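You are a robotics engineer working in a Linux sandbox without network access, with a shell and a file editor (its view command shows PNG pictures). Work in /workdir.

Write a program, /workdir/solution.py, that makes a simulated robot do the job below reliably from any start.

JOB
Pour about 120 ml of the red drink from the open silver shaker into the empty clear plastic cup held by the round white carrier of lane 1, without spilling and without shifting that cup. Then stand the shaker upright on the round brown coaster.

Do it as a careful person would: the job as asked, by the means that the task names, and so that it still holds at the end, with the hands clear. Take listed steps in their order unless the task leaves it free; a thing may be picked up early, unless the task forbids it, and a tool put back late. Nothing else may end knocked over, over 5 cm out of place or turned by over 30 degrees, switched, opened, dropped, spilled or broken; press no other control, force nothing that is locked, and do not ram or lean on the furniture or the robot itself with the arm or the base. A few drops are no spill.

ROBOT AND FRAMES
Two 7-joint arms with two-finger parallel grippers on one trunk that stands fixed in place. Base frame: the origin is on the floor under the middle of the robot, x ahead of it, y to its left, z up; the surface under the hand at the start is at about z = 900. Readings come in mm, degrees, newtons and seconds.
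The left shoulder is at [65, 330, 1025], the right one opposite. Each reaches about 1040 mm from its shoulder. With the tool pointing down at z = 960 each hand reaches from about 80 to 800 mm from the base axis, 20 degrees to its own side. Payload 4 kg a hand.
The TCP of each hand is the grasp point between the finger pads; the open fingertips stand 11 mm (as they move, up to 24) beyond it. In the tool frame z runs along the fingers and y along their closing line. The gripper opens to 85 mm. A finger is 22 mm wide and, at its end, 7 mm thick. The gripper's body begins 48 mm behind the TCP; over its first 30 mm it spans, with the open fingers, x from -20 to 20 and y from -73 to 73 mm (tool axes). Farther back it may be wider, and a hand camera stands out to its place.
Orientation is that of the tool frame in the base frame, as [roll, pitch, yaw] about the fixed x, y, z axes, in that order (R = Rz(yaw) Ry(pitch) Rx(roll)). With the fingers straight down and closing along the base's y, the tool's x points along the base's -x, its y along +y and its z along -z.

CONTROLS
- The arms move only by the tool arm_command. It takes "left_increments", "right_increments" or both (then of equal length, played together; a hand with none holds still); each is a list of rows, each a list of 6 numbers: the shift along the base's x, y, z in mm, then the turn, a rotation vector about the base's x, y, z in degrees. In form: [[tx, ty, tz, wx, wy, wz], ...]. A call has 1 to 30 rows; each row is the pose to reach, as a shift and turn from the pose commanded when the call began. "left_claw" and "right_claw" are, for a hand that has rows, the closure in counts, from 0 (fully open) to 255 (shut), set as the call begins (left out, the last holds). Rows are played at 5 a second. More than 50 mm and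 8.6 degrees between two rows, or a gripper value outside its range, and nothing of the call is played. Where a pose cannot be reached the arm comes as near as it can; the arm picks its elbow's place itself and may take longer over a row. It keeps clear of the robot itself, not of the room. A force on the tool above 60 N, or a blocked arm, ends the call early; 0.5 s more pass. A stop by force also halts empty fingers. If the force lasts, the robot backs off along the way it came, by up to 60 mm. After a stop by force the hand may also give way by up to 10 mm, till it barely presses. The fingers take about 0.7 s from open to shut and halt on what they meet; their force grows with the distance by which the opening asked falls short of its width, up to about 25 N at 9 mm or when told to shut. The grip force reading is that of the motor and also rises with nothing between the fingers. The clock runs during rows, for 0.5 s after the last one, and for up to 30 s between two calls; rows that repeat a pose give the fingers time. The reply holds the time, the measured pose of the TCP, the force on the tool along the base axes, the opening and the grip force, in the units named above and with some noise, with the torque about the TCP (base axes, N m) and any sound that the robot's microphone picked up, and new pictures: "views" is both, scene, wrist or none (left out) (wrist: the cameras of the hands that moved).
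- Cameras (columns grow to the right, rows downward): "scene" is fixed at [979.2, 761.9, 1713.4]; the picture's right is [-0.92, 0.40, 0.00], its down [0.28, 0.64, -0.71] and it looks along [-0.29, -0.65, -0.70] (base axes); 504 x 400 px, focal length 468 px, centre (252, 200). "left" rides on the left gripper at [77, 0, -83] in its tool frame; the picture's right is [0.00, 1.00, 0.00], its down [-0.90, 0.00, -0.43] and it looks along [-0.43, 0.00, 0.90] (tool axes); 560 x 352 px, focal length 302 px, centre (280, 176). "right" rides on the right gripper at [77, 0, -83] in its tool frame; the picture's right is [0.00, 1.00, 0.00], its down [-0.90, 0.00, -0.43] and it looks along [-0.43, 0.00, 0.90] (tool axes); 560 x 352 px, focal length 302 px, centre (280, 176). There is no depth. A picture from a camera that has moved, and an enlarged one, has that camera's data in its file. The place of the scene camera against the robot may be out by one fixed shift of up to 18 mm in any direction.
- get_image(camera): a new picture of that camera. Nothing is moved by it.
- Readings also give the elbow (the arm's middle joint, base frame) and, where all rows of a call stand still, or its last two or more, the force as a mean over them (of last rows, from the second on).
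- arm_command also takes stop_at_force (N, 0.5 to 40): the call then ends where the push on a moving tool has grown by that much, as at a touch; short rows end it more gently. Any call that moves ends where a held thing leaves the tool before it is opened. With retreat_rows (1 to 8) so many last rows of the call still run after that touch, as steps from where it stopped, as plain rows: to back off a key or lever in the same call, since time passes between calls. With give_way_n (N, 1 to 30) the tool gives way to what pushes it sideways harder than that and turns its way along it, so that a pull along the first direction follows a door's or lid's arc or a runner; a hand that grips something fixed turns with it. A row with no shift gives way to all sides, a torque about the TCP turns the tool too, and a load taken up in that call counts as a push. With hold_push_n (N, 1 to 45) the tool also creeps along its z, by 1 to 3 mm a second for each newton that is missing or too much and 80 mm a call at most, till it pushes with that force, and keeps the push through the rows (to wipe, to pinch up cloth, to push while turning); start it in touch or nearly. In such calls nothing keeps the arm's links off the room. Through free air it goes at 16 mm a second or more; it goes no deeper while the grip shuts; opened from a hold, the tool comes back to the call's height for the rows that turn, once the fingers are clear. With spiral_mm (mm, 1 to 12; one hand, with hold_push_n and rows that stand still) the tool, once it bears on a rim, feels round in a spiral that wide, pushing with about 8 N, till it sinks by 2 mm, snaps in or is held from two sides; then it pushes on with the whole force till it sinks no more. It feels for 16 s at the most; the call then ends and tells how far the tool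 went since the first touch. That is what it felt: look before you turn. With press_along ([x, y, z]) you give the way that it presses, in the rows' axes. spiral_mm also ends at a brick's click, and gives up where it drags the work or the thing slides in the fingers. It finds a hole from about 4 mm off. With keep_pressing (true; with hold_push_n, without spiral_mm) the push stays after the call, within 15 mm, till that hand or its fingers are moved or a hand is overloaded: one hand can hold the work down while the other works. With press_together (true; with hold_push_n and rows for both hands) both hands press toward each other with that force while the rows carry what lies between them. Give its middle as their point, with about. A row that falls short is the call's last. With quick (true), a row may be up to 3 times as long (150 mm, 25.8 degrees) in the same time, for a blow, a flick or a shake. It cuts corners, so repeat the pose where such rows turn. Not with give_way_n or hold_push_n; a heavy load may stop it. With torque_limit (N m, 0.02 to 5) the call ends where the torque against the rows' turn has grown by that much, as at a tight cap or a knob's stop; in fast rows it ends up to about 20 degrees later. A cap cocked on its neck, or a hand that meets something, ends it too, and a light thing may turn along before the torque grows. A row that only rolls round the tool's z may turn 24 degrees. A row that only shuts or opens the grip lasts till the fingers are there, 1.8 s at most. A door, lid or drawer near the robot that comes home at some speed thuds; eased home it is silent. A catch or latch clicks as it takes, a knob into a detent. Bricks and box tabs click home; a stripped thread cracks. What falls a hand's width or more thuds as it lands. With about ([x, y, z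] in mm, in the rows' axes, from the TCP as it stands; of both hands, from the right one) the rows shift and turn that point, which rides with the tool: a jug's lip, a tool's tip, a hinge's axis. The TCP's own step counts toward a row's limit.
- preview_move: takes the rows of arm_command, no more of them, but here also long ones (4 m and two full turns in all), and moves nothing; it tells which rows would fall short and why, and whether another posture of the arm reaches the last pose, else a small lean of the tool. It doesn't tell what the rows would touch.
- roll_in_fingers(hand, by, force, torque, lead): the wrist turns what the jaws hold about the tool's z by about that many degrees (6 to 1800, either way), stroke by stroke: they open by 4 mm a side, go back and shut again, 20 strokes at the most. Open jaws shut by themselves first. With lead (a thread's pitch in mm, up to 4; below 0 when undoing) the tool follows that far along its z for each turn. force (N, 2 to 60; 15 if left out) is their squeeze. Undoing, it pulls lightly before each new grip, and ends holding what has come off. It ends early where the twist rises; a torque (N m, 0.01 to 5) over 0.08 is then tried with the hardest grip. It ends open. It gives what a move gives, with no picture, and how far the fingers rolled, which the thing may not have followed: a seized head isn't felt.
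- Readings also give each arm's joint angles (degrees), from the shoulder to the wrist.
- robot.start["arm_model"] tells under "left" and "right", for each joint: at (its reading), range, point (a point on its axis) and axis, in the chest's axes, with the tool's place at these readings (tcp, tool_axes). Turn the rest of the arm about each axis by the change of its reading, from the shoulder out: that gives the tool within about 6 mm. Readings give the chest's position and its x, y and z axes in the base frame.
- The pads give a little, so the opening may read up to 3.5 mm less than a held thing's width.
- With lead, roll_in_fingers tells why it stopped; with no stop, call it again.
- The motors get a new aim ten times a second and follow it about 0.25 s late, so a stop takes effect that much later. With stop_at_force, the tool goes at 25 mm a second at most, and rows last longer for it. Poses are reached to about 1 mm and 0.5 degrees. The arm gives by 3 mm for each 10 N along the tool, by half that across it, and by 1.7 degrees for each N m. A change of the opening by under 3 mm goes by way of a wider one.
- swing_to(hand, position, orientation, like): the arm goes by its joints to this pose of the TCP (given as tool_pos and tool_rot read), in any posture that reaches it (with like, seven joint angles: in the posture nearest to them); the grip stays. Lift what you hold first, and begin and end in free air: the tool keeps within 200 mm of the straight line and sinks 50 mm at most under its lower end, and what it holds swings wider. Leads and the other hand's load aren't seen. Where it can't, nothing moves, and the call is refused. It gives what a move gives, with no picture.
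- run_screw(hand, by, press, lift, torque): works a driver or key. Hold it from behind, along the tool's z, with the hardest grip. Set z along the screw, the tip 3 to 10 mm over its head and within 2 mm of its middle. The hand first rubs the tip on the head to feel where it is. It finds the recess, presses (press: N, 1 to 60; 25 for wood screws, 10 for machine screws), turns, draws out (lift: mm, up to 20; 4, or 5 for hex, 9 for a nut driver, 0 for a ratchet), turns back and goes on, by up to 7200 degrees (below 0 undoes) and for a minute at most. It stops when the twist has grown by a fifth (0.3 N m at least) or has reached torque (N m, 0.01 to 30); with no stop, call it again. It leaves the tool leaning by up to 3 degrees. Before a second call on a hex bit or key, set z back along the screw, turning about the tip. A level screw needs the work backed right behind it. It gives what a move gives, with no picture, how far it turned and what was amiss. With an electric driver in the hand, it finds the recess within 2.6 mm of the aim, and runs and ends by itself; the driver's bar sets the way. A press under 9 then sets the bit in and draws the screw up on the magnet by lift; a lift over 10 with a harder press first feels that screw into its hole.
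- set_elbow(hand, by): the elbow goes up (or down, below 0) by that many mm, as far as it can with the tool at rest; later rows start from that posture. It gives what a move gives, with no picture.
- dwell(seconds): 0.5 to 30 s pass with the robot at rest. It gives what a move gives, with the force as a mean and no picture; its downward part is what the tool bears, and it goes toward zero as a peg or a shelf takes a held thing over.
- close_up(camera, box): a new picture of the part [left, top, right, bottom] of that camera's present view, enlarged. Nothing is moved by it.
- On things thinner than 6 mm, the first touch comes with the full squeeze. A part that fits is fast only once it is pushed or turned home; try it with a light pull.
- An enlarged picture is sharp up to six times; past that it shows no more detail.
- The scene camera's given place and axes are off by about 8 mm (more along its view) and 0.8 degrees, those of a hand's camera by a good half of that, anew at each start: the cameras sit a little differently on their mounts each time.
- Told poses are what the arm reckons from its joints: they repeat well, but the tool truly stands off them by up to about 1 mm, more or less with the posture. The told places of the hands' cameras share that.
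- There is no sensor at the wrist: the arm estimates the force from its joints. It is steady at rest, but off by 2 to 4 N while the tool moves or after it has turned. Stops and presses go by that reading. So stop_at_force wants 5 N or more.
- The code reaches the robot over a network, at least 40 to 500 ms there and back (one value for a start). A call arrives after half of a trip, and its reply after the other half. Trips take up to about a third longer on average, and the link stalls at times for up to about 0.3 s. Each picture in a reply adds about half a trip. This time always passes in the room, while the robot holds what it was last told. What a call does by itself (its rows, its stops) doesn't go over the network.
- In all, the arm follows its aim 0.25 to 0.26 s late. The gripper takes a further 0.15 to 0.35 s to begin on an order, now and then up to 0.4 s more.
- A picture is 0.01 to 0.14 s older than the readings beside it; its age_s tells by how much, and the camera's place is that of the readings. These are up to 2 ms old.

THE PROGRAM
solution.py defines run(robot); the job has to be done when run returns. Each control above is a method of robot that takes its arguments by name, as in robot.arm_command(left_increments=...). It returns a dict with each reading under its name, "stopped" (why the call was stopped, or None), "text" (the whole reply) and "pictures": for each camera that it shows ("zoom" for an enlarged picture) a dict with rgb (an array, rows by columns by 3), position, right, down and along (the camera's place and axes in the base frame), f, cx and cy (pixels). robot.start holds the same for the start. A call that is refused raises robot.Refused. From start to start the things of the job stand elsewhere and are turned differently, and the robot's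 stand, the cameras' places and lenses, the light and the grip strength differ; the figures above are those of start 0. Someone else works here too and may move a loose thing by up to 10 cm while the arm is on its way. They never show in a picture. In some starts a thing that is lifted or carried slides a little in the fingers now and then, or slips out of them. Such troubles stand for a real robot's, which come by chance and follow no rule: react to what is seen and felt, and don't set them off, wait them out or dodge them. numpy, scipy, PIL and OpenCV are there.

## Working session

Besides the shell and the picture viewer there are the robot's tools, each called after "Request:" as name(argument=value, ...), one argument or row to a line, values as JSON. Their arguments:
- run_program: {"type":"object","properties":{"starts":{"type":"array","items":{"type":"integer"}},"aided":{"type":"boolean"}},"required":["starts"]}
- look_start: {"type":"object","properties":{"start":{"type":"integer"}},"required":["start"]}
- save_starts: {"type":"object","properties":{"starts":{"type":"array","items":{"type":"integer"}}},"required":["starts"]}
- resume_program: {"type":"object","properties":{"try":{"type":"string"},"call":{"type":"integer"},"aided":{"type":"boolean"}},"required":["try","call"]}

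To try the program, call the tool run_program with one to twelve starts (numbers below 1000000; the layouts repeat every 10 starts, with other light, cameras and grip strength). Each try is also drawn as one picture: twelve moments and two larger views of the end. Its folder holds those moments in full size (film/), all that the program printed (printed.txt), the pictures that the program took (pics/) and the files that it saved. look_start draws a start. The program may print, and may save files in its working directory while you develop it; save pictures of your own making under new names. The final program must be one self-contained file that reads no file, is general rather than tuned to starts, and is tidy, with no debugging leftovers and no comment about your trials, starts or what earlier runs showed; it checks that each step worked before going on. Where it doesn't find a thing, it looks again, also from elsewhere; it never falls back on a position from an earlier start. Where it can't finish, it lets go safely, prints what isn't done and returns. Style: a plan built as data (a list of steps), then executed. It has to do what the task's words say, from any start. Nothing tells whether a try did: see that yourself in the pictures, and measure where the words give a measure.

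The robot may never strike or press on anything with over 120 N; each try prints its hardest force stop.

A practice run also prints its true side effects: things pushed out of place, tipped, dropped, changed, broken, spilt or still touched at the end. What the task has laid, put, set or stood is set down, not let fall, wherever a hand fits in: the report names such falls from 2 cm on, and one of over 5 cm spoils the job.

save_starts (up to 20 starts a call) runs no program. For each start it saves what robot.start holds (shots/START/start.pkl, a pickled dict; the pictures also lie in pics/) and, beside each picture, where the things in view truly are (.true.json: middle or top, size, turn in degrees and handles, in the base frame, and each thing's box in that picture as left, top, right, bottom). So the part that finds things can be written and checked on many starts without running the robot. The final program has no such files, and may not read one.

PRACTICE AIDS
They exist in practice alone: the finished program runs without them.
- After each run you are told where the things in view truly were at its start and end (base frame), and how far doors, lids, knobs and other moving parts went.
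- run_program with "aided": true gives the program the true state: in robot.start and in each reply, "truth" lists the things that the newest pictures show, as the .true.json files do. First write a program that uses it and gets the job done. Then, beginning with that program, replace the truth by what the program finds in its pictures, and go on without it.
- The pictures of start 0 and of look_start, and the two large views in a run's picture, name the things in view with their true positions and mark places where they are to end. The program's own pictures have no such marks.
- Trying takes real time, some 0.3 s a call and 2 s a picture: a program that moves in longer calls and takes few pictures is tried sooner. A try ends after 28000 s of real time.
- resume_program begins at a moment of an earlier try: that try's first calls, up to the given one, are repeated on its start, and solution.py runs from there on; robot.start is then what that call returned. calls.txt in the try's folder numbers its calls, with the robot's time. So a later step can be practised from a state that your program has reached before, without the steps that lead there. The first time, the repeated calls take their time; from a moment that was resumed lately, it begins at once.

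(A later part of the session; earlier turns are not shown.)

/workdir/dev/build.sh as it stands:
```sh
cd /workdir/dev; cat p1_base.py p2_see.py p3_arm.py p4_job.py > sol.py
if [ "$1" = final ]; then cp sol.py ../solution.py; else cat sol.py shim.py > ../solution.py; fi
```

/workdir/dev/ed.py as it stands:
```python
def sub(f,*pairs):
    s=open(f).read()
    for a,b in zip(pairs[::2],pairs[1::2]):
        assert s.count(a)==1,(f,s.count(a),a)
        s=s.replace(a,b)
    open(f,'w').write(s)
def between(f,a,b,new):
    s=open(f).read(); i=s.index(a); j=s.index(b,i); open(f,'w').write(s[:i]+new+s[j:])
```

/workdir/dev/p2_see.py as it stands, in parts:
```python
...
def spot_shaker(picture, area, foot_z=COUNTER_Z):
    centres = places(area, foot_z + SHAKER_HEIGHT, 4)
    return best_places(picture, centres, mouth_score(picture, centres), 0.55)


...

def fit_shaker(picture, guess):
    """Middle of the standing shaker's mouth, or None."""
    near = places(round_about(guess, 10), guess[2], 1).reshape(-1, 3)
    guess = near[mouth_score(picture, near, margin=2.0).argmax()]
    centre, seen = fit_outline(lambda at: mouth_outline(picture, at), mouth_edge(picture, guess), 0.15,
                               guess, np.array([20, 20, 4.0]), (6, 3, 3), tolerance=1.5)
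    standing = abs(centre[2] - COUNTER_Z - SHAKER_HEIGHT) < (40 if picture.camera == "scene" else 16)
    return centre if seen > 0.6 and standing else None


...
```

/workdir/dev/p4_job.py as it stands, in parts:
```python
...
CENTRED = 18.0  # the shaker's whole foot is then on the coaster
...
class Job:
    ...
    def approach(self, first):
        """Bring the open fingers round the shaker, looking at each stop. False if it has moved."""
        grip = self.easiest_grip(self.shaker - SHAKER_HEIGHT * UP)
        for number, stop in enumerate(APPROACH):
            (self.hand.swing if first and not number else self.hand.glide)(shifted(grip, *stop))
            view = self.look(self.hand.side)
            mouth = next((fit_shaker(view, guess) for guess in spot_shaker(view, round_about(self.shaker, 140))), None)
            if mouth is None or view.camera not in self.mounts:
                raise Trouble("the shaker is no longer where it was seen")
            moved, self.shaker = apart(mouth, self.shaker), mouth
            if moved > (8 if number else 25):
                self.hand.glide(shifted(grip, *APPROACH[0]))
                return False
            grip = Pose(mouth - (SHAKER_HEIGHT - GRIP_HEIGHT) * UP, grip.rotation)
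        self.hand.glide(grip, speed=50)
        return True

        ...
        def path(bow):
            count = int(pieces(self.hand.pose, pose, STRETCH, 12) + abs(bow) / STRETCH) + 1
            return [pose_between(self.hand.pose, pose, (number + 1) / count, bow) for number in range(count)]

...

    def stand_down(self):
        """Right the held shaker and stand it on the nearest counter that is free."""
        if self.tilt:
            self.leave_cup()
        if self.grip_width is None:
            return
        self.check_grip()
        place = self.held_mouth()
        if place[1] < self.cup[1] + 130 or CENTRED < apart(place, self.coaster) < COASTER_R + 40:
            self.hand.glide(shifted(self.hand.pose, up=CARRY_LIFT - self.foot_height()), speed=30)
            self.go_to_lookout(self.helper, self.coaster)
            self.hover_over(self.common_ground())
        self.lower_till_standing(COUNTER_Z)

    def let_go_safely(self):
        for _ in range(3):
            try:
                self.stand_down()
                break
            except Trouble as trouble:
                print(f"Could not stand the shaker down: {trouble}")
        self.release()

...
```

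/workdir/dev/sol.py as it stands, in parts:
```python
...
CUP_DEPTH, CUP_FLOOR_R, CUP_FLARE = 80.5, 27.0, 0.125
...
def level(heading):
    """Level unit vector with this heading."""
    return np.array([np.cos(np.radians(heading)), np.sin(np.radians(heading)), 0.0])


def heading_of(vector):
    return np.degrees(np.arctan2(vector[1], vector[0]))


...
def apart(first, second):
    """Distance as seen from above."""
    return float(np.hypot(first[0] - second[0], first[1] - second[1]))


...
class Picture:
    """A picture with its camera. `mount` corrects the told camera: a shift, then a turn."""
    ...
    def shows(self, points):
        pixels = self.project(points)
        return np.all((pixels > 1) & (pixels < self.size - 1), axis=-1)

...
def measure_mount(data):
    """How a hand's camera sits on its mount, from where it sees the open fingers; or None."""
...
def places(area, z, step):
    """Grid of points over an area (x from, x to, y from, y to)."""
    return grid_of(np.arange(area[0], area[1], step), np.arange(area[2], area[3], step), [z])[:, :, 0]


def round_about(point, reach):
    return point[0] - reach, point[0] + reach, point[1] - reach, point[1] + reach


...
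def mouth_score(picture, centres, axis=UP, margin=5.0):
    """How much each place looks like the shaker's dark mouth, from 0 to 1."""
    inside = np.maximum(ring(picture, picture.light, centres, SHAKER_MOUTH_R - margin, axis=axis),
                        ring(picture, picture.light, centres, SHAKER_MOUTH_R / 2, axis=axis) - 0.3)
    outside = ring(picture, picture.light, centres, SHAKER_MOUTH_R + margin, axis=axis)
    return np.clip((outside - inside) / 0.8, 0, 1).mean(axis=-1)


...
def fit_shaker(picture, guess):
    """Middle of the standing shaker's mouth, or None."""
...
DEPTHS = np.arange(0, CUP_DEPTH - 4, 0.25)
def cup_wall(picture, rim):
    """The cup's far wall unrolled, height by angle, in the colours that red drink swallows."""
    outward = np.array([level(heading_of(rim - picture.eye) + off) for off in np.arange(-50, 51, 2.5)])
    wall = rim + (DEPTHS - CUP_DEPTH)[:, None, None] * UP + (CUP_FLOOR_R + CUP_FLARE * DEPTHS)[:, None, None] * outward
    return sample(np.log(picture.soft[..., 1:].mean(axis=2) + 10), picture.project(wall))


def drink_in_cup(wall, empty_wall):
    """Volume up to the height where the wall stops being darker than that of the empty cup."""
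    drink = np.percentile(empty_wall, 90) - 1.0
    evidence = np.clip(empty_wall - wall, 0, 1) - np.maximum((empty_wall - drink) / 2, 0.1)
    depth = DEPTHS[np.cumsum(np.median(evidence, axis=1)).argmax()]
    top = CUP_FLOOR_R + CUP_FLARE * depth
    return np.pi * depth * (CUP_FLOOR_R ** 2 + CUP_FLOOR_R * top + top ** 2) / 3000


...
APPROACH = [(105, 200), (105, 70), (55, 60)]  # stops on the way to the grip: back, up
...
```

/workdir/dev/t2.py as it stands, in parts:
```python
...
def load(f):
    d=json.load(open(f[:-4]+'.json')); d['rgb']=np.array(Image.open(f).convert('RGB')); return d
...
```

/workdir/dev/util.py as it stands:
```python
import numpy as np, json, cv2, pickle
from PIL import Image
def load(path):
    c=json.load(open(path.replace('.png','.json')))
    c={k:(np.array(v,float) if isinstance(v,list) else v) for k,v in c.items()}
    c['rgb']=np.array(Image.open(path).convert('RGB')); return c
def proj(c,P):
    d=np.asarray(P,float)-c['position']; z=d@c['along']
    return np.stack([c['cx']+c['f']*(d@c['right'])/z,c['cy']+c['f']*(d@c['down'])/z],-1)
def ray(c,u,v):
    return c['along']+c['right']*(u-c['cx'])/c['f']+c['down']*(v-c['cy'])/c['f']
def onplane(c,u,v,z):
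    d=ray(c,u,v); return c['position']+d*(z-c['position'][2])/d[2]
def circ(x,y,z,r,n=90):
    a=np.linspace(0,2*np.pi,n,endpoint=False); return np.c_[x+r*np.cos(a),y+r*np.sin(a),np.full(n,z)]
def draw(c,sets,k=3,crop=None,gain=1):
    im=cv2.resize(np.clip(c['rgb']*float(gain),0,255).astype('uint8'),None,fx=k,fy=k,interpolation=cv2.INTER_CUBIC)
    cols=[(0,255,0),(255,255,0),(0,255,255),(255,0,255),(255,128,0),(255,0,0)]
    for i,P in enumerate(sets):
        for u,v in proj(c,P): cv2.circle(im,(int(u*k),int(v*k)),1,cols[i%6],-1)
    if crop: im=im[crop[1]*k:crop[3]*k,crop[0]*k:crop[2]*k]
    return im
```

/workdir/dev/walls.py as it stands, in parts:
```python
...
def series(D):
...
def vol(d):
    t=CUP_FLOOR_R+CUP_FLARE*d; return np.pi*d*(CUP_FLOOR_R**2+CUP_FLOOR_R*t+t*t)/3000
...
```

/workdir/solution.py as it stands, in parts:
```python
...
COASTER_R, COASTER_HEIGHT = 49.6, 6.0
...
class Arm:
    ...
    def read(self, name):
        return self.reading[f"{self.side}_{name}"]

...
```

View /workdir/pics/a18.png

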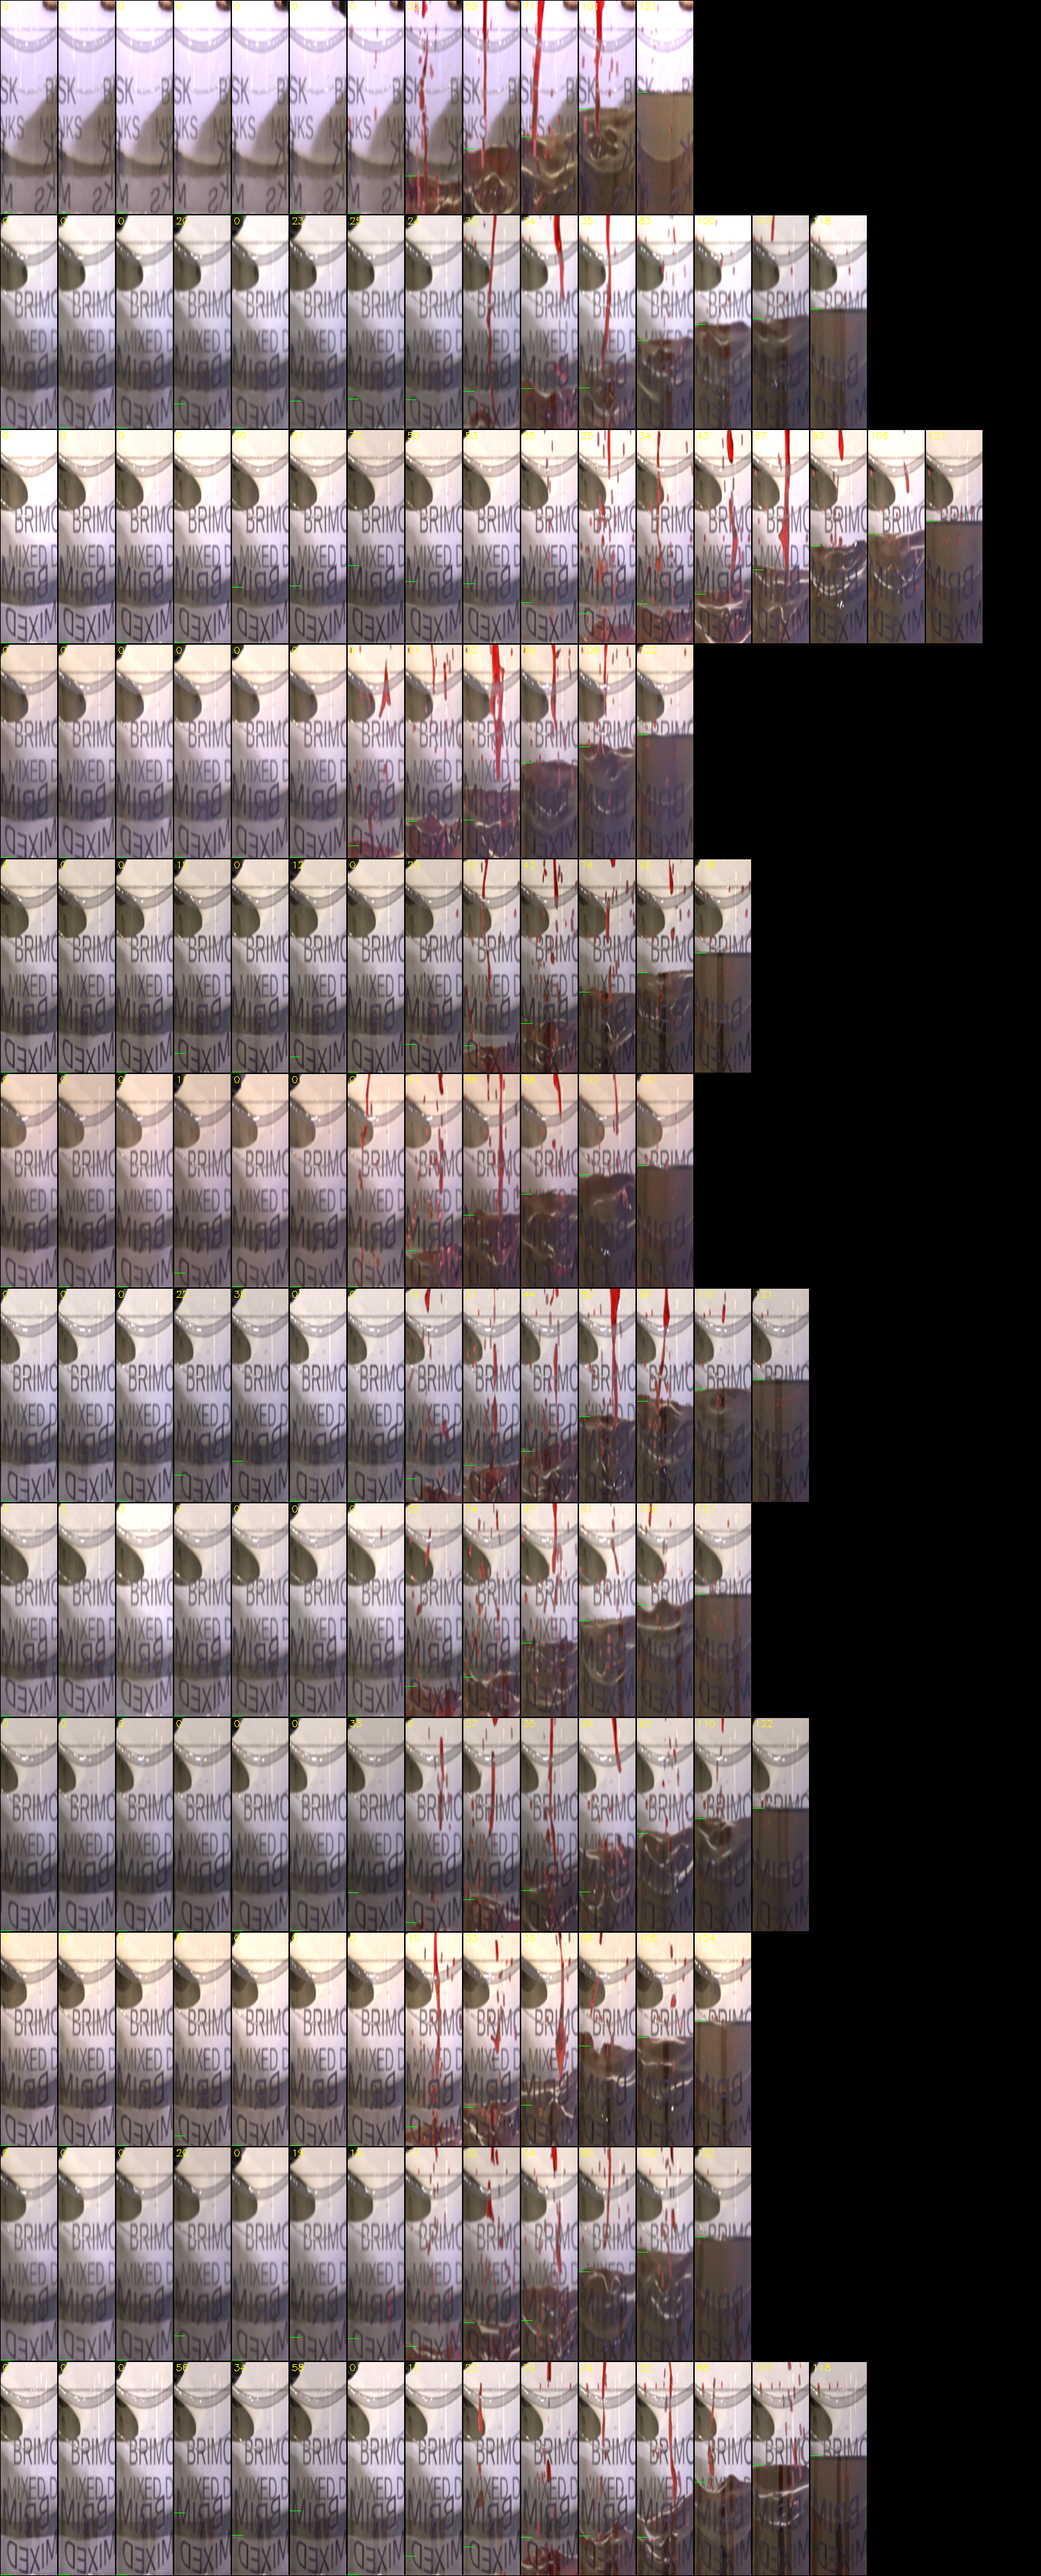

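```bash
cd /workdir/dev && cat walls.py; n=$(grep -n "slid too far" ../runs/016_start136/log.txt | head -1 | cut -d: -f1); sed -n "$((n-10)),$((n+14))p" ../runs/016_start136/log.txt | cut -c1-140
```

```text
import sys,glob,re,json
from sol import *
import sol
from util import load
def series(D):
    L=open(D+'/log.txt').read()
    num=lambda s:np.array([float(x) for x in s.split()])
    cups=re.findall(r'fit_cup (\w+) \[([^\]]*)\]',L); cam,cup=cups[-1][0],num(cups[-1][1])
    f=sorted(glob.glob(D+f'/pics/*_{cam}.png'))[1]; mount=measure_mount(load(f))
    out=[]
    for f in sorted(glob.glob(D+'/pics/*zoom.png')):
        j=json.load(open(f.replace('.png','.json')))
        if abs(j['right'][2])<.7: continue
        p=Picture(cam,load(f),mount); p.name=f
        out.append(p)
    fl=out[-1]; out=[p for p in out if abs(p.f-fl.f)<1 and np.abs(p.middle-fl.middle).max()<1]
    return cup,out
def unroll(p,rim,offs=np.arange(-50,51,2.5)):
    outward=np.array([level(heading_of(rim-p.eye)+o) for o in offs])
    wall=rim+(DEPTHS-CUP_DEPTH)[:,None,None]*UP+(CUP_FLOOR_R+CUP_FLARE*DEPTHS)[:,None,None]*outward
    return np.stack([sample(p.soft[...,c],p.project(wall)) for c in range(3)],-1)
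def vol(d):
    t=CUP_FLOOR_R+CUP_FLARE*d; return np.pi*d*(CUP_FLOOR_R**2+CUP_FLOOR_R*t+t*t)/3000
if __name__=='__main__':
    rows=[]
    for D in sys.argv[2:]:
        cup,P=series('/workdir/runs/'+D); e=cup_wall(P[0],cup); row=[]
        for p in [P[0]]+P[::-2][:17][::-1]:
            im=np.clip(unroll(p,cup,np.arange(-50,51,1.25))*1.5,0,255).astype('uint8')[::-1].copy()
            ml=drink_in_cup(cup_wall(p,cup),e); y=len(DEPTHS)-1-int(np.argmin(abs(vol(DEPTHS)-ml)))
            cv2.line(im,(0,y),(15,y),(0,255,0),1); cv2.putText(im,'%d'%ml,(2,12),0,.45,(255,255,0),1)
            row.append(np.pad(im,((1,1),(1,1),(0,0))))
        row=np.hstack(row); rows.append(np.pad(row,((0,0),(0,18*83-row.shape[1]),(0,0))))
    cv2.imwrite(sys.argv[1],np.vstack(rows)[...,::-1])
308.4 r [ 886.5 -232.1  988. ] h-2 err [0.4 0.6 0. ] [ 20  52  14  89 -16 -39   0] Fz -3.3 o 73.7  
== watch the cup
311.9 l [ 824.9   77.5 1133.7] h-43 err [-0.1 -0.1 -0. ] [   3   40   -3   80   70  -40 -139] Fz -1.1 o 85.3  
313.6 l [ 824.9   77.5 1023.7] h-43 err [ 0.6  0.1 -0.3] [   3   50   -2   85   56  -47 -121] Fz -0.9 o 85.3  
    fit_cup left [940.4 -75.4 977.5] 0.85
== lean it over the cup
319.2 r [ 885.4 -233.7 1014. ] h-9 err [ 0.3  0.7 -0.5] [ 37  57  40  87 -27 -32  32] Fz -3.2 o 73.7  
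    held (array([-5.8,  6.5, -0.5]), -1.3) 0.94 tilt 44.0 ml 0.0
323.0 r [ 929.8 -174.3  997. ] h-9 err [ 0.5 -0.7 -0.3] [ 41  66  47  72 -43 -21  39] Fz -3.2 o 73.7  
== pour
!! Trouble('the shaker has slid too far in the fingers')
325.5 r [ 885.4 -233.7 1019.7] h-9 err [ 0.2 -0.6  0.1] [ 37  56  40  87 -27 -31  32] Fz -3.2 o 73.7  
329.3 r [ 885.4 -233.7 1005. ] h-2 err [ 0.  -0.6  0.2] [ 20  50  14  89 -17 -37   0] Fz -1.3 o 73.7  
330.4 r [ 885.4 -233.7 1005.2] h-2 err [-0.1 -0.4  0. ] [ 20  50  14  89 -17 -37   0] Fz -1.4 o 73.7  
332.3 l [ 795.6  104.7 1145. ] h-43 err [-0.4  0.4 -0.1] [   0   36   -3   86   70  -42 -138] Fz -1.6 o 85.3  
335.8 l [ 569.7  394.2 1311. ] h-44 err [-0.6  0.2 -0.1] [-36  13   3  71 120 -87 -99] Fz 0.4 o 85.3  
337.6 r [ 849.8 -198.7 1005.2] h2 err [ 0.1 -0.2  0.9] [ 21  48  12  96 -14 -42  -1] Fz -3.8 o 73.7  
339.4 r [ 815.1 -163.2 1005.2] h6 err [-0.2 -1.1  0.1] [ 23  45  10 102 -11 -45  -1] Fz -1.6 o 73.7  
342.8 r [ 782.2 -126.7 1005.1] h10 err [0.3 0.6 0.2] [ 25  44   9 106  -9 -49  -1] Fz -5.8 o 73.7  
345.6 r [ 751.9  -89.  1005.1] h14 err [ 0.2  0.6 -0.3] [ 28  42   7 110  -9 -51  -1] Fz -4.3 o 73.7  
348.3 r [ 724.8  -49.6 1005.1] h19 err [ 0.8 -0.   0.1] [ 30  41   6 112  -8 -53   0] Fz -4.7 o 73.7  
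350.9 r [ 701.1   -8.3 1005.1] h23 err [-0.   0.4 -0.1] [ 32  41   4 113  -8 -54   0] Fz -4.4 o 74.0  
352.6 r [ 681.1   34.8 1005.1] h27 err [0.5 0.2 0.2] [ 35  41   3 112  -7 -53   1] Fz -2.7 o 74.0  
354.3 r [ 664.6   79.7 1005.1] h31 err [ 0.6 -0.   0.2] [ 37  42   2 110  -6 -52   2] Fz -3.0 o 74.5  
356.0 r [ 651.3  126.3 1005.1] h35 err [ 0.3  0.3 -0.7] [ 40  43   0 107  -7 -50   3] Fz -3.1 o 74.5  
```

```bash
cd /workdir/dev && cat > lev2.py <<'E'
from walls import *
import os,pickle
np.set_printoptions(precision=2,suppress=True,linewidth=220)
if not os.path.exists('/tmp/lev.pkl'):
    R={}
    for D in sorted(glob.glob('/workdir/runs/01[456]_*')):
        try: cup,P=series(D)
        except Exception as e: continue
        R[D.split('/')[-1]]=[(cup_wall(p,cup),np.log(p.soft[...,1:].mean(axis=2)+10)[::8,::8]) for p in P]
    pickle.dump(R,open('/tmp/lev.pkl','wb'))
R=pickle.load(open('/tmp/lev.pkl','rb'))
def f(w,e,g,floor=.1):
    drink=np.percentile(e,90)-1.0
    ev=np.clip(e-w-g,0,1)-np.maximum((e-drink)/2,floor)
    return vol(DEPTHS[np.cumsum(np.median(ev,axis=1)).argmax()])
V={'now':lambda w,e,p,q:0,'top':lambda w,e,p,q:np.median((e-w)[DEPTHS>60]),'pic':lambda w,e,p,q:np.median(q-p)}
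for n,S in R.items():
    e,q=S[0]; s=n
    for k,G in V.items():
        ml=[f(w,e,G(w,e,p,q)) for w,p in S]; g=[G(w,e,p,q) for w,p in S]
        s+=' | %s early %3d end %s g %.2f..%.2f'%(k,max(ml[:9]),np.array(ml[-3:]).astype(int),min(g),max(g))
    print(s)
E
python3 lev2.py
```

```text
014_start100 | now early   0 end [108 119 120] g 0.00..0.00 | top early   0 end [108 119 120] g -0.11..0.03 | pic early   0 end [108 119 120] g -0.10..0.03
014_start101 | now early  63 end [108 112 120] g 0.00..0.00 | top early   0 end [108 112 120] g -0.09..0.14 | pic early   0 end [108 112 120] g -0.09..0.15
014_start102 | now early  17 end [ 99 112 118] g 0.00..0.00 | top early   0 end [ 99 112 118] g -0.09..0.08 | pic early   0 end [ 99 112 118] g -0.09..0.08
014_start103 | now early   0 end [108 118 124] g 0.00..0.00 | top early   0 end [108 118 124] g -0.09..0.07 | pic early   0 end [108 118 124] g -0.08..0.08
014_start104 | now early   0 end [105 112 120] g 0.00..0.00 | top early  19 end [105 112 120] g -0.18..0.03 | pic early  11 end [105 112 120] g -0.17..0.03
014_start105 | now early   0 end [104 115 120] g 0.00..0.00 | top early  13 end [104 115 120] g -0.07..0.06 | pic early  12 end [104 115 120] g -0.06..0.06
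014_start106 | now early  12 end [109 116 120] g 0.00..0.00 | top early  13 end [110 116 121] g -0.10..0.03 | pic early   0 end [110 116 121] g -0.11..0.02
014_start107 | now early  12 end [105 111 119] g 0.00..0.00 | top early   0 end [105 112 119] g -0.19..0.04 | pic early   0 end [105 112 119] g -0.19..0.04
014_start108 | now early  22 end [109 112 118] g 0.00..0.00 | top early  22 end [109 112 118] g -0.12..0.01 | pic early  22 end [109 112 118] g -0.12..0.01
015_start100 | now early   0 end [108 118 120] g 0.00..0.00 | top early   0 end [108 118 120] g -0.08..0.07 | pic early   0 end [108 118 120] g -0.07..0.08
015_start109 | now early  62 end [110 115 124] g 0.00..0.00 | top early   0 end [109 115 124] g -0.02..0.17 | pic early   0 end [109 115 124] g -0.01..0.18
015_start110 | now early   0 end [108 116 119] g 0.00..0.00 | top early   0 end [108 116 119] g -0.03..0.10 | pic early   0 end [108 116 119] g -0.02..0.11
015_start120 | now early   0 end [110 112 118] g 0.00..0.00 | top early   0 end [110 112 118] g -0.09..0.05 | pic early   0 end [110 112 118] g -0.08..0.06
016_start130 | now early   0 end [101 113 121] g 0.00..0.00 | top early   0 end [101 113 121] g -0.14..0.05 | pic early   0 end [101 113 121] g -0.15..0.06
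016_start131 | now early  24 end [107 114 118] g 0.00..0.00 | top early  19 end [107 114 118] g -0.09..0.09 | pic early  19 end [107 114 118] g -0.08..0.10
016_start132 | now early  55 end [106 117 121] g 0.00..0.00 | top early   0 end [106 116 121] g 0.00..0.22 | pic early   0 end [106 116 121] g 0.00..0.23
016_start133 | now early   0 end [108 115 122] g 0.00..0.00 | top early   0 end [108 115 122] g -0.10..0.01 | pic early   0 end [108 115 122] g -0.10..0.01
016_start134 | now early  22 end [ 96 111 118] g 0.00..0.00 | top early   8 end [ 96 111 118] g -0.05..0.09 | pic early   0 end [ 96 111 118] g -0.04..0.09
016_start135 | now early  11 end [110 112 121] g 0.00..0.00 | top early   0 end [109 113 121] g -0.07..0.08 | pic early   0 end [109 113 121] g -0.07..0.08
016_start136 | now early  35 end [110 114 121] g 0.00..0.00 | top early   0 end [110 114 121] g -0.06..0.11 | pic early   0 end [110 114 121] g -0.05..0.11
016_start137 | now early   0 end [109 115 121] g 0.00..0.00 | top early   0 end [109 115 121] g -0.13..0.02 | pic early   0 end [109 115 121] g -0.13..0.03
016_start138 | now early  20 end [110 116 122] g 0.00..0.00 | top early  11 end [110 116 122] g -0.09..0.06 | pic early   9 end [110 116 122] g -0.08..0.06
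016_start139 | now early   9 end [105 117 124] g 0.00..0.00 | top early   9 end [105 117 124] g -0.08..0.04 | pic early   8 end [104 116 124] g -0.08..0.04
016_start147 | now early  20 end [105 118 123] g 0.00..0.00 | top early  19 end [105 117 122] g -0.13..0.10 | pic early  11 end [105 117 122] g -0.12..0.10
016_start148 | now early  56 end [107 111 118] g 0.00..0.00 | top early   0 end [107 111 117] g -0.04..0.16 | pic early   0 end [107 111 117] g -0.04..0.16
```

```bash
cd /workdir/dev && python3 - <<'E'
from ed import *
sub('p2_see.py',
'''    evidence = np.clip(empty_wall - wall, 0, 1) - np.maximum((empty_wall - drink) / 2, 0.1)
''','''    dimming = np.clip(np.median((empty_wall - wall)[DEPTHS > 0.8 * CUP_DEPTH]), -0.3, 0.3)
    evidence = np.clip(empty_wall - dimming - wall, 0, 1) - np.maximum((empty_wall - drink) / 2, 0.1)
''')
E
sh build.sh; cat > t3.py <<'E'
import sol
from sol import *
from util import load
import glob,json,re
seen=[0]; fo=sol.fit_outline
def g(*a,**k):
    v,s=fo(*a,**k); seen[0]=s; return v,s
sol.fit_outline=g
R={0:[],1:[],2:[]}
for D in sorted(glob.glob('/workdir/runs/01[56]_*')):
    M={}
    for f in sorted(glob.glob(D+'/pics/*_left.png')+glob.glob(D+'/pics/*_right.png'))[2:]:
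        d=load(f); cam=f.split('_')[-1][:-4]
        if cam not in M: M[cam]=measure_mount(d)
        z=d['position'][2]
        if abs(d['along'][2]+np.sin(np.radians(35.5)))>.015 or abs(d['right'][2])>.1: continue
        k=[i for i,(b,u) in enumerate(APPROACH) if abs(z-(964+u+90))<4.9]
        if not k: continue
        p=Picture(cam,d,M[cam]); c=p.eye+level(heading_of(p.axes[:,2]))*(68+APPROACH[k[0]][0])
        C=places(round_about(c,140),1057,4); S=np.where(p.shows(C),mouth_score(p,C),-1); b=C.reshape(-1,3)[S.argmax()]
        r=fit_shaker(p,b); R[k[0]].append((round(seen[0],2),round(float(S.max()),2),round(apart(b,c)),f[14:]))
for k in R:
    print(k,len(R[k])); print(' ',*[(float(a),b,c,d) for a,b,c,d in sorted(R[k])[:4]]); print(' ',*[(float(a),b,c,d) for a,b,c,d in sorted(R[k],key=lambda r:r[1])[:3]])
E
python3 t3.py
```

```text
0 26
  (0.94, 1.0, 4, '015_start100/pics/030_left.png') (0.96, 0.96, 0, '016_start138/pics/145_left.png') (0.97, 0.97, 14, '016_start148/pics/154_left.png') (0.99, 0.95, 4, '016_start147/pics/147_left.png')
  (0.99, 0.95, 4, '016_start147/pics/147_left.png') (0.96, 0.96, 0, '016_start138/pics/145_left.png') (1.0, 0.97, 14, '016_start137/pics/148_left.png')
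1 30
  (0.65, 1.0, 36, '015_start120/pics/068_left.png') (0.69, 1.0, 13, '016_start148/pics/157_left.png') (0.79, 1.0, 4, '016_start138/pics/148_left.png') (0.79, 1.0, 9, '016_start130/pics/030_left.png')
  (0.92, 0.96, 6, '016_start139/pics/035_right.png') (0.86, 0.97, 9, '016_start136/pics/074_right.png') (0.96, 0.97, 9, '016_start136/pics/201_right.png')
2 27
  (0.65, 1.0, 4, '016_start138/pics/150_left.png') (0.67, 1.0, 4, '015_start100/pics/034_left.png') (0.67, 1.0, 6, '016_start130/pics/068_left.png') (0.68, 1.0, 4, '016_start136/pics/137_right.png')
  (0.72, 0.99, 16, '015_start120/pics/035_left.png') (0.82, 0.99, 8, '016_start132/pics/032_right.png') (0.82, 0.99, 6, '016_start136/pics/106_right.png')
```

```bash
cd /workdir/dev && python3 - <<'E'
from ed import *
sub('p2_see.py','def fit_shaker(picture, guess):','def fit_shaker(picture, guess, least_seen=0.6):',
'    return centre if seen > 0.6 and standing else None','    return centre if seen > least_seen and standing else None')
sub('p4_job.py',
'''            mouth = next((fit_shaker(view, guess) for guess in spot_shaker(view, round_about(self.shaker, 140))), None)
''','''            guesses = spot_shaker(view, round_about(self.shaker, 140))
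            mouth = fit_shaker(view, guesses[0], least_seen=0.45 if number else 0.6) if guesses else None
''',
'''    def stand_down(self):
        """Right the held shaker and stand it on the nearest counter that is free."""
''','''    def stand_down(self, right_here):
        """Right the held shaker and stand it on the nearest counter that is free."""
''',
'''        if place[1] < self.cup[1] + 130 or CENTRED < apart(place, self.coaster) < COASTER_R + 40:
''','''        awkward = place[1] < self.cup[1] + 130 or CENTRED < apart(place, self.coaster) < COASTER_R + 40
        if awkward and not right_here:
''',
'''        for _ in range(3):
            try:
                self.stand_down()
                break
            except Trouble as trouble:
''','''        for right_here in (False, False, False, True):
            try:
                self.stand_down(right_here)
                break
            except (Trouble, self.robot.Refused) as trouble:
''')
E
sh build.sh final; cd ..; awk 'length>120' solution.py; wc -l solution.py; python3 -m py_compile solution.py && python3 - <<'E'
import ast,re
s=open('/workdir/solution.py').read(); t=ast.parse(s)
names=set()
for n in ast.walk(t):
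    if isinstance(n,(ast.FunctionDef,ast.ClassDef)): names.add(n.name)
    if isinstance(n,ast.Name) and isinstance(n.ctx,ast.Store): names.add(n.id)
    if isinstance(n,ast.Attribute) and isinstance(n.ctx,ast.Store): names.add(n.attr)
print('unused:',[n for n in names if len(re.findall(r'\b'+n+r'\b',s))<2])
E
grep -nE "open\(|pickle|truth|trial|debug|_log" solution.py; grep -n "#" solution.py | grep -v -- "-----"
```

```text
1125 solution.py
unused: ['run']
17:# Shapes of the things.
153:# Edges of an open finger's pad in the tool frame: from, to, towards the lighter side, points.
421:STRONG_REACH = 940.0  # farther out than this, the shoulder barely bears the shaker
598:# Views of the left hand's camera (eye, heading, dip): those always taken, and those for a second look.
601:# Places of a wrist from which its hand's camera overlooks the counter, clear of the other arm.
606:SETTLED_WIDTH = 71.2  # the fingers' opening there, once the pads have given
608:APPROACH = [(105, 200), (105, 70), (55, 60)]  # stops on the way to the grip: back, up
609:STAND_OFF, STAND_BACK = 160.0, 50.0  # from the cup to the shaker, where it begins to tilt
611:# How far the lip is past the cup's middle at each tilt: a slow stream curls back under the lip.
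613:LIP_GAP = 10.0  # between the shaker's wall and the cup's rim
614:CENTRED = 18.0  # the shaker's whole foot is then on the coaster
616:RUN_ON_S = 2.0  # the flow lasts this long after tilting stops
617:CUT_OFF_ML = WANTED_ML - 9.0  # the rest follows while the shaker tilts back
630:        self.hand, self.helper = self.arms  # the arm that handles the shaker, and the other
633:        self.grip_width = None  # while the shaker is held
634:        self.mouth = self.axis = None  # of the held shaker, in the tool frame
636:        self.aside = None  # from the cup towards the pouring hand
```

Request:
run_program(
  starts=[4150,4151,4152,4153,4154,4155,4156,4157,4158,4159,77010,77019],
)

```text
start 4150: the program ran to its end; ended at 174 s after 128 calls; force stops 0; side effects: none; picture: runs/017_start4150/film.png
truly, at the start (base frame, mm): steel shaker middle [775.0, 391.0, 979.0], turned -124.0 degrees; plastic cup middle [940.0, -74.0, 937.0], turned -28.0 degrees; coaster middle [1067.0, 258.0, 903.0], turned -115.0 degrees; first lane key middle [245.0, -68.0, 904.0], slid to -0.0 (shut 0.0, open 3.0); second lane key middle [245.0, -337.0, 904.0], slid to -0.0 (shut 0.0, open 3.0)
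truly, at the end (base frame, mm): steel shaker middle [1060.0, 261.0, 985.0], turned -129.0 degrees; plastic cup middle [940.0, -74.0, 937.0], turned -28.0 degrees; coaster middle [1066.0, 258.0, 903.0], turned -114.0 degrees; second cup carrier middle [910.0, -325.0, 868.0], slid to 0.0 (shut 0.0, open 609.0); first cup carrier middle [940.0, -74.0, 868.0], slid to 0.0 (shut 0.0, open 641.0)
truly, parts that move: first lane key slides from 0 (shut) to 3 (open) mm: -0 at the start, -0 to -0 on the way, -0 at the end; second lane key slides from 0 (shut) to 3 (open) mm: -0 at the start, -0 to -0 on the way, -0 at the end; second cup carrier slides from 0 (shut) to 609 (open) mm: 0 at the start, 0 to 0 on the way, 0 at the end; first cup carrier slides from 0 (shut) to 641 (open) mm: 0 at the start, 0 to 0 on the way, 0 at the end; third cup carrier slides from 0 (shut) to 591 (open) mm: 0 at the start, 0 to 0 on the way, 0 at the end
The cup holds about 121 ml.
The shaker stands on the coaster.

start 4151: the program ran to its end; ended at 184 s after 132 calls; force stops 0; side effects: none; picture: runs/017_start4151/film.png
truly, at the start (base frame, mm): steel shaker middle [587.0, 188.0, 979.0], turned -83.0 degrees; plastic cup middle [940.0, -124.0, 937.0], turned -28.0 degrees; coaster middle [730.0, 179.0, 903.0], turned 34.0 degrees; first lane key middle [245.0, -118.0, 904.0], slid to -0.0 (shut 0.0, open 3.0); second lane key middle [245.0, -387.0, 904.0], slid to -0.0 (shut 0.0, open 3.0); cup of red drink middle [525.0, 457.0, 941.0], turned -70.0 degrees
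truly, at the end (base frame, mm): steel shaker middle [730.0, 180.0, 985.0], turned -90.0 degrees; plastic cup middle [940.0, -124.0, 937.0], turned -28.0 degrees; coaster middle [730.0, 179.0, 903.0], turned 34.0 degrees; cup of red drink middle [525.0, 457.0, 941.0], turned -70.0 degrees
truly, parts that move: first lane key slides from 0 (shut) to 3 (open) mm: -0 at the start, -0 to -0 on the way, -0 at the end; second lane key slides from 0 (shut) to 3 (open) mm: -0 at the start, -0 to -0 on the way, -0 at the end; second cup carrier slides from 0 (shut) to 609 (open) mm: 0 at the start, 0 to 0 on the way, 0 at the end; first cup carrier slides from 0 (shut) to 641 (open) mm: 0 at the start, 0 to 0 on the way, 0 at the end; third cup carrier slides from 0 (shut) to 591 (open) mm: 0 at the start, 0 to 0 on the way, 0 at the end
The cup holds about 128 ml.
The shaker stands on the coaster.

start 4152: the program ran to its end; ended at 197 s after 124 calls; force stops 0; side effects: none; picture: runs/017_start4152/film.png
truly, at the start (base frame, mm): steel shaker middle [697.0, 113.0, 979.0], turned -160.0 degrees; plastic cup middle [940.0, -124.0, 937.0], turned -28.0 degrees; coaster middle [874.0, 91.0, 903.0], turned -144.0 degrees; first lane key middle [245.0, -118.0, 904.0], slid to -0.0 (shut 0.0, open 3.0); second lane key middle [245.0, -387.0, 904.0], slid to -0.0 (shut 0.0, open 3.0); cup of red drink middle [525.0, 442.0, 941.0], turned -70.0 degrees
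truly, at the end (base frame, mm): steel shaker middle [876.0, 89.0, 985.0], turned -178.0 degrees; plastic cup middle [940.0, -124.0, 937.0], turned -28.0 degrees; coaster middle [875.0, 91.0, 903.0], turned -144.0 degrees; first cup carrier middle [940.0, -124.0, 868.0], slid to 0.0 (shut 0.0, open 641.0); cup of red drink middle [525.0, 442.0, 941.0], turned -70.0 degrees
truly, parts that move: first lane key slides from 0 (shut) to 3 (open) mm: -0 at the start, -0 to -0 on the way, -0 at the end; second lane key slides from 0 (shut) to 3 (open) mm: -0 at the start, -0 to -0 on the way, -0 at the end; second cup carrier slides from 0 (shut) to 609 (open) mm: 0 at the start, 0 to 0 on the way, 0 at the end; first cup carrier slides from 0 (shut) to 641 (open) mm: 0 at the start, 0 to 0 on the way, 0 at the end; third cup carrier slides from 0 (shut) to 591 (open) mm: 0 at the start, 0 to 0 on the way, 0 at the end
The cup holds about 122 ml.
The shaker stands on the coaster.

start 4153: the program ran to its end; ended at 252 s after 132 calls; force stops 0; side effects: none; picture: runs/017_start4153/film.png
truly, at the start (base frame, mm): steel shaker middle [492.0, 303.0, 979.0], turned 156.0 degrees; plastic cup middle [940.0, -124.0, 937.0], turned -28.0 degrees; coaster middle [739.0, 269.0, 903.0], turned 178.0 degrees; first lane key middle [245.0, -118.0, 904.0], slid to -0.0 (shut 0.0, open 3.0); second lane key middle [245.0, -387.0, 904.0], slid to -0.0 (shut 0.0, open 3.0)
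truly, at the end (base frame, mm): steel shaker middle [742.0, 272.0, 985.0], turned 144.0 degrees; plastic cup middle [940.0, -124.0, 937.0], turned -28.0 degrees; coaster middle [740.0, 269.0, 903.0], turned 178.0 degrees; cup of red drink middle [525.0, 697.0, 941.0], turned -70.0 degrees
truly, parts that move: first lane key slides from 0 (shut) to 3 (open) mm: -0 at the start, -0 to -0 on the way, -0 at the end; second lane key slides from 0 (shut) to 3 (open) mm: -0 at the start, -0 to -0 on the way, -0 at the end; second cup carrier slides from 0 (shut) to 609 (open) mm: 0 at the start, 0 to 0 on the way, 0 at the end; first cup carrier slides from 0 (shut) to 641 (open) mm: 0 at the start, 0 to 0 on the way, 0 at the end; third cup carrier slides from 0 (shut) to 591 (open) mm: 0 at the start, 0 to 0 on the way, 0 at the end
The cup holds about 119 ml.
The shaker stands on the coaster.

start 4154: the program ran to its end; ended at 316 s after 185 calls; force stops 0; side effects: none; picture: runs/017_start4154/film.png
truly, at the start (base frame, mm): steel shaker middle [581.0, 158.0, 979.0], turned -19.0 degrees; plastic cup middle [940.0, -124.0, 937.0], turned -28.0 degrees; coaster middle [718.0, 84.0, 903.0], turned -66.0 degrees; first lane key middle [245.0, -118.0, 904.0], slid to -0.0 (shut 0.0, open 3.0); second lane key middle [245.0, -387.0, 904.0], slid to -0.0 (shut 0.0, open 3.0)
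truly, at the end (base frame, mm): steel shaker middle [718.0, 88.0, 985.0], turned 6.0 degrees; plastic cup middle [940.0, -124.0, 937.0], turned -28.0 degrees; coaster middle [719.0, 84.0, 903.0], turned -66.0 degrees
truly, parts that move: first lane key slides from 0 (shut) to 3 (open) mm: -0 at the start, -0 to -0 on the way, -0 at the end; second lane key slides from 0 (shut) to 3 (open) mm: -0 at the start, -0 to -0 on the way, -0 at the end; second cup carrier slides from 0 (shut) to 609 (open) mm: 0 at the start, 0 to 0 on the way, 0 at the end; first cup carrier slides from 0 (shut) to 641 (open) mm: 0 at the start, 0 to 0 on the way, 0 at the end; third cup carrier slides from 0 (shut) to 591 (open) mm: 0 at the start, 0 to 0 on the way, 0 at the end
Could not take the shaker: the shaker has slid down in the fingers
Could not bring it to the cup: the shaker has slid down in the fingers
The cup holds about 124 ml.
The shaker stands on the coaster.

start 4155: the program ran to its end; ended at 210 s after 129 calls; force stops 0; side effects: none; picture: runs/017_start4155/film.png
truly, at the start (base frame, mm): steel shaker middle [625.0, 271.0, 979.0], turned 84.0 degrees; plastic cup middle [940.0, -124.0, 937.0], turned -28.0 degrees; coaster middle [425.0, 222.0, 903.0], turned -67.0 degrees; first lane key middle [245.0, -118.0, 904.0], slid to -0.0 (shut 0.0, open 3.0); cup of red drink middle [409.0, 555.0, 941.0], turned -70.0 degrees
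truly, at the end (base frame, mm): steel shaker middle [421.0, 223.0, 985.0], turned 105.0 degrees; plastic cup middle [940.0, -124.0, 937.0], turned -28.0 degrees; coaster middle [425.0, 222.0, 903.0], turned -67.0 degrees; cup of red drink middle [409.0, 555.0, 941.0], turned -70.0 degrees; first lane key middle [245.0, -118.0, 904.0], slid to -0.0 (shut 0.0, open 3.0)
truly, parts that move: first lane key slides from 0 (shut) to 3 (open) mm: -0 at the start, -0 to -0 on the way, -0 at the end; second cup carrier slides from 0 (shut) to 609 (open) mm: 0 at the start, 0 to 0 on the way, 0 at the end; first cup carrier slides from 0 (shut) to 641 (open) mm: 0 at the start, 0 to 0 on the way, 0 at the end; third cup carrier slides from 0 (shut) to 591 (open) mm: 0 at the start, 0 to 0 on the way, 0 at the end
The cup holds about 116 ml.
The shaker stands on the coaster.

start 4156: the program ran to its end; ended at 176 s after 116 calls; force stops 0; side effects: none; picture: runs/017_start4156/film.png
truly, at the start (base frame, mm): steel shaker middle [612.0, 184.0, 979.0], turned -5.0 degrees; plastic cup middle [940.0, -74.0, 937.0], turned -28.0 degrees; coaster middle [813.0, 157.0, 903.0], turned -19.0 degrees; first lane key middle [245.0, -68.0, 904.0], slid to -0.0 (shut 0.0, open 3.0); second lane key middle [245.0, -337.0, 904.0], slid to -0.0 (shut 0.0, open 3.0)
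truly, at the end (base frame, mm): steel shaker middle [813.0, 157.0, 985.0], turned -15.0 degrees; plastic cup middle [940.0, -74.0, 937.0], turned -28.0 degrees; coaster middle [813.0, 157.0, 903.0], turned -19.0 degrees; first cup carrier middle [940.0, -74.0, 868.0], slid to 0.0 (shut 0.0, open 641.0)
truly, parts that move: first lane key slides from 0 (shut) to 3 (open) mm: -0 at the start, -0 to -0 on the way, -0 at the end; second lane key slides from 0 (shut) to 3 (open) mm: -0 at the start, -0 to -0 on the way, -0 at the end; second cup carrier slides from 0 (shut) to 609 (open) mm: 0 at the start, 0 to 0 on the way, 0 at the end; first cup carrier slides from 0 (shut) to 641 (open) mm: 0 at the start, 0 to 0 on the way, 0 at the end; third cup carrier slides from 0 (shut) to 591 (open) mm: 0 at the start, 0 to 0 on the way, 0 at the end
The cup holds about 119 ml.
The shaker stands on the coaster.

start 4157: the program ran to its end; ended at 228 s after 151 calls; force stops 0; side effects: none; picture: runs/017_start4157/film.png
truly, at the start (base frame, mm): steel shaker middle [573.0, 375.0, 979.0], turned -81.0 degrees; plastic cup middle [940.0, -124.0, 937.0], turned -28.0 degrees; coaster middle [888.0, 223.0, 903.0], turned -69.0 degrees
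truly, at the end (base frame, mm): steel shaker middle [883.0, 222.0, 985.0], turned -106.0 degrees; plastic cup middle [940.0, -124.0, 937.0], turned -28.0 degrees; coaster middle [888.0, 223.0, 903.0], turned -69.0 degrees; cup of red drink middle [696.0, 555.0, 941.0], turned -70.0 degrees; first cup carrier middle [940.0, -124.0, 868.0], slid to 0.0 (shut 0.0, open 641.0)
truly, parts that move: second cup carrier slides from 0 (shut) to 609 (open) mm: 0 at the start, 0 to 0 on the way, 0 at the end; first cup carrier slides from 0 (shut) to 641 (open) mm: 0 at the start, 0 to 0 on the way, 0 at the end; third cup carrier slides from 0 (shut) to 591 (open) mm: 0 at the start, 0 to 0 on the way, 0 at the end
The cup holds about 119 ml.
The shaker stands on the coaster.

start 4158: the program ran to its end; ended at 224 s after 142 calls; force stops 0; side effects: none; picture: runs/017_start4158/film.png
truly, at the start (base frame, mm): steel shaker middle [689.0, 297.0, 979.0], turned 176.0 degrees; plastic cup middle [990.0, -74.0, 937.0], turned -28.0 degrees; coaster middle [819.0, 362.0, 903.0], turned 135.0 degrees; first lane key middle [295.0, -68.0, 904.0], slid to -0.0 (shut 0.0, open 3.0); second lane key middle [295.0, -337.0, 904.0], slid to -0.0 (shut 0.0, open 3.0)
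truly, at the end (base frame, mm): steel shaker middle [823.0, 360.0, 985.0], turned 169.0 degrees; plastic cup middle [990.0, -74.0, 937.0], turned -28.0 degrees; coaster middle [820.0, 362.0, 903.0], turned 135.0 degrees; cup of red drink middle [575.0, 674.0, 941.0], turned -70.0 degrees
truly, parts that move: first lane key slides from 0 (shut) to 3 (open) mm: -0 at the start, -0 to -0 on the way, -0 at the end; second lane key slides from 0 (shut) to 3 (open) mm: -0 at the start, -0 to -0 on the way, -0 at the end; second cup carrier slides from 0 (shut) to 609 (open) mm: 0 at the start, 0 to 0 on the way, 0 at the end; first cup carrier slides from 0 (shut) to 641 (open) mm: 0 at the start, 0 to 0 on the way, 0 at the end; third cup carrier slides from 0 (shut) to 591 (open) mm: 0 at the start, 0 to 0 on the way, 0 at the end
The cup holds about 120 ml.
The shaker stands on the coaster.

start 4159: the program ran to its end; ended at 228 s after 123 calls; force stops 0; side effects: none; picture: runs/017_start4159/film.png
truly, at the start (base frame, mm): steel shaker middle [576.0, 326.0, 979.0], turned -145.0 degrees; plastic cup middle [990.0, -124.0, 937.0], turned -28.0 degrees; coaster middle [760.0, 135.0, 903.0], turned 43.0 degrees; first lane key middle [295.0, -118.0, 904.0], slid to -0.0 (shut 0.0, open 3.0); cup of red drink middle [538.0, 555.0, 941.0], turned -70.0 degrees; second lane key middle [295.0, -387.0, 904.0], slid to -0.0 (shut 0.0, open 3.0)
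truly, at the end (base frame, mm): steel shaker middle [763.0, 134.0, 985.0], turned -163.0 degrees; plastic cup middle [990.0, -124.0, 937.0], turned -28.0 degrees; coaster middle [760.0, 135.0, 903.0], turned 43.0 degrees
truly, parts that move: first lane key slides from 0 (shut) to 3 (open) mm: -0 at the start, -0 to -0 on the way, -0 at the end; second lane key slides from 0 (shut) to 3 (open) mm: -0 at the start, -0 to -0 on the way, -0 at the end; second cup carrier slides from 0 (shut) to 609 (open) mm: 0 at the start, 0 to 0 on the way, 0 at the end; first cup carrier slides from 0 (shut) to 641 (open) mm: 0 at the start, 0 to 0 on the way, 0 at the end; third cup carrier slides from 0 (shut) to 591 (open) mm: 0 at the start, 0 to 0 on the way, 0 at the end
The cup holds about 124 ml.
The shaker stands on the coaster.

start 77010: the program ran to its end; ended at 209 s after 143 calls; force stops 0; side effects: none; picture: runs/017_start77010/film.png
truly, at the start (base frame, mm): steel shaker middle [775.0, 391.0, 979.0], turned -124.0 degrees; plastic cup middle [940.0, -74.0, 937.0], turned -28.0 degrees; coaster middle [1067.0, 258.0, 903.0], turned -115.0 degrees; first lane key middle [245.0, -68.0, 904.0], slid to -0.0 (shut 0.0, open 3.0)
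truly, at the end (base frame, mm): steel shaker middle [1063.0, 262.0, 985.0], turned -132.0 degrees; plastic cup middle [940.0, -74.0, 937.0], turned -28.0 degrees; coaster middle [1067.0, 258.0, 903.0], turned -115.0 degrees; second cup carrier middle [910.0, -325.0, 868.0], slid to 0.0 (shut 0.0, open 609.0); first cup carrier middle [940.0, -74.0, 868.0], slid to 0.0 (shut 0.0, open 641.0)
truly, parts that move: first lane key slides from 0 (shut) to 3 (open) mm: -0 at the start, -0 to -0 on the way, -0 at the end; second cup carrier slides from 0 (shut) to 609 (open) mm: 0 at the start, 0 to 0 on the way, 0 at the end; first cup carrier slides from 0 (shut) to 641 (open) mm: 0 at the start, 0 to 0 on the way, 0 at the end; third cup carrier slides from 0 (shut) to 591 (open) mm: 0 at the start, 0 to 0 on the way, 0 at the end
Could not bring it to the cup: the shaker has slid down in the fingers
The cup holds about 124 ml.
The shaker stands on the coaster.

start 77019: the program ran to its end; ended at 183 s after 121 calls; force stops 0; side effects: none; picture: runs/017_start77019/film.png
truly, at the start (base frame, mm): steel shaker middle [576.0, 326.0, 979.0], turned -145.0 degrees; plastic cup middle [990.0, -124.0, 937.0], turned -28.0 degrees; coaster middle [760.0, 135.0, 903.0], turned 43.0 degrees; first lane key middle [295.0, -118.0, 904.0], slid to -0.0 (shut 0.0, open 3.0); cup of red drink middle [538.0, 555.0, 941.0], turned -70.0 degrees; second lane key middle [295.0, -387.0, 904.0], slid to -0.0 (shut 0.0, open 3.0)
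truly, at the end (base frame, mm): steel shaker middle [761.0, 136.0, 985.0], turned -163.0 degrees; plastic cup middle [990.0, -124.0, 937.0], turned -28.0 degrees; coaster middle [760.0, 135.0, 903.0], turned 43.0 degrees; cup of red drink middle [538.0, 555.0, 941.0], turned -70.0 degrees
truly, parts that move: first lane key slides from 0 (shut) to 3 (open) mm: -0 at the start, -0 to -0 on the way, -0 at the end; second lane key slides from 0 (shut) to 3 (open) mm: -0 at the start, -0 to -0 on the way, -0 at the end; second cup carrier slides from 0 (shut) to 609 (open) mm: 0 at the start, 0 to 0 on the way, 0 at the end; first cup carrier slides from 0 (shut) to 641 (open) mm: 0 at the start, 0 to 0 on the way, 0 at the end; third cup carrier slides from 0 (shut) to 591 (open) mm: 0 at the start, 0 to 0 on the way, 0 at the end
The cup holds about 119 ml.
The shaker stands on the coaster.
```

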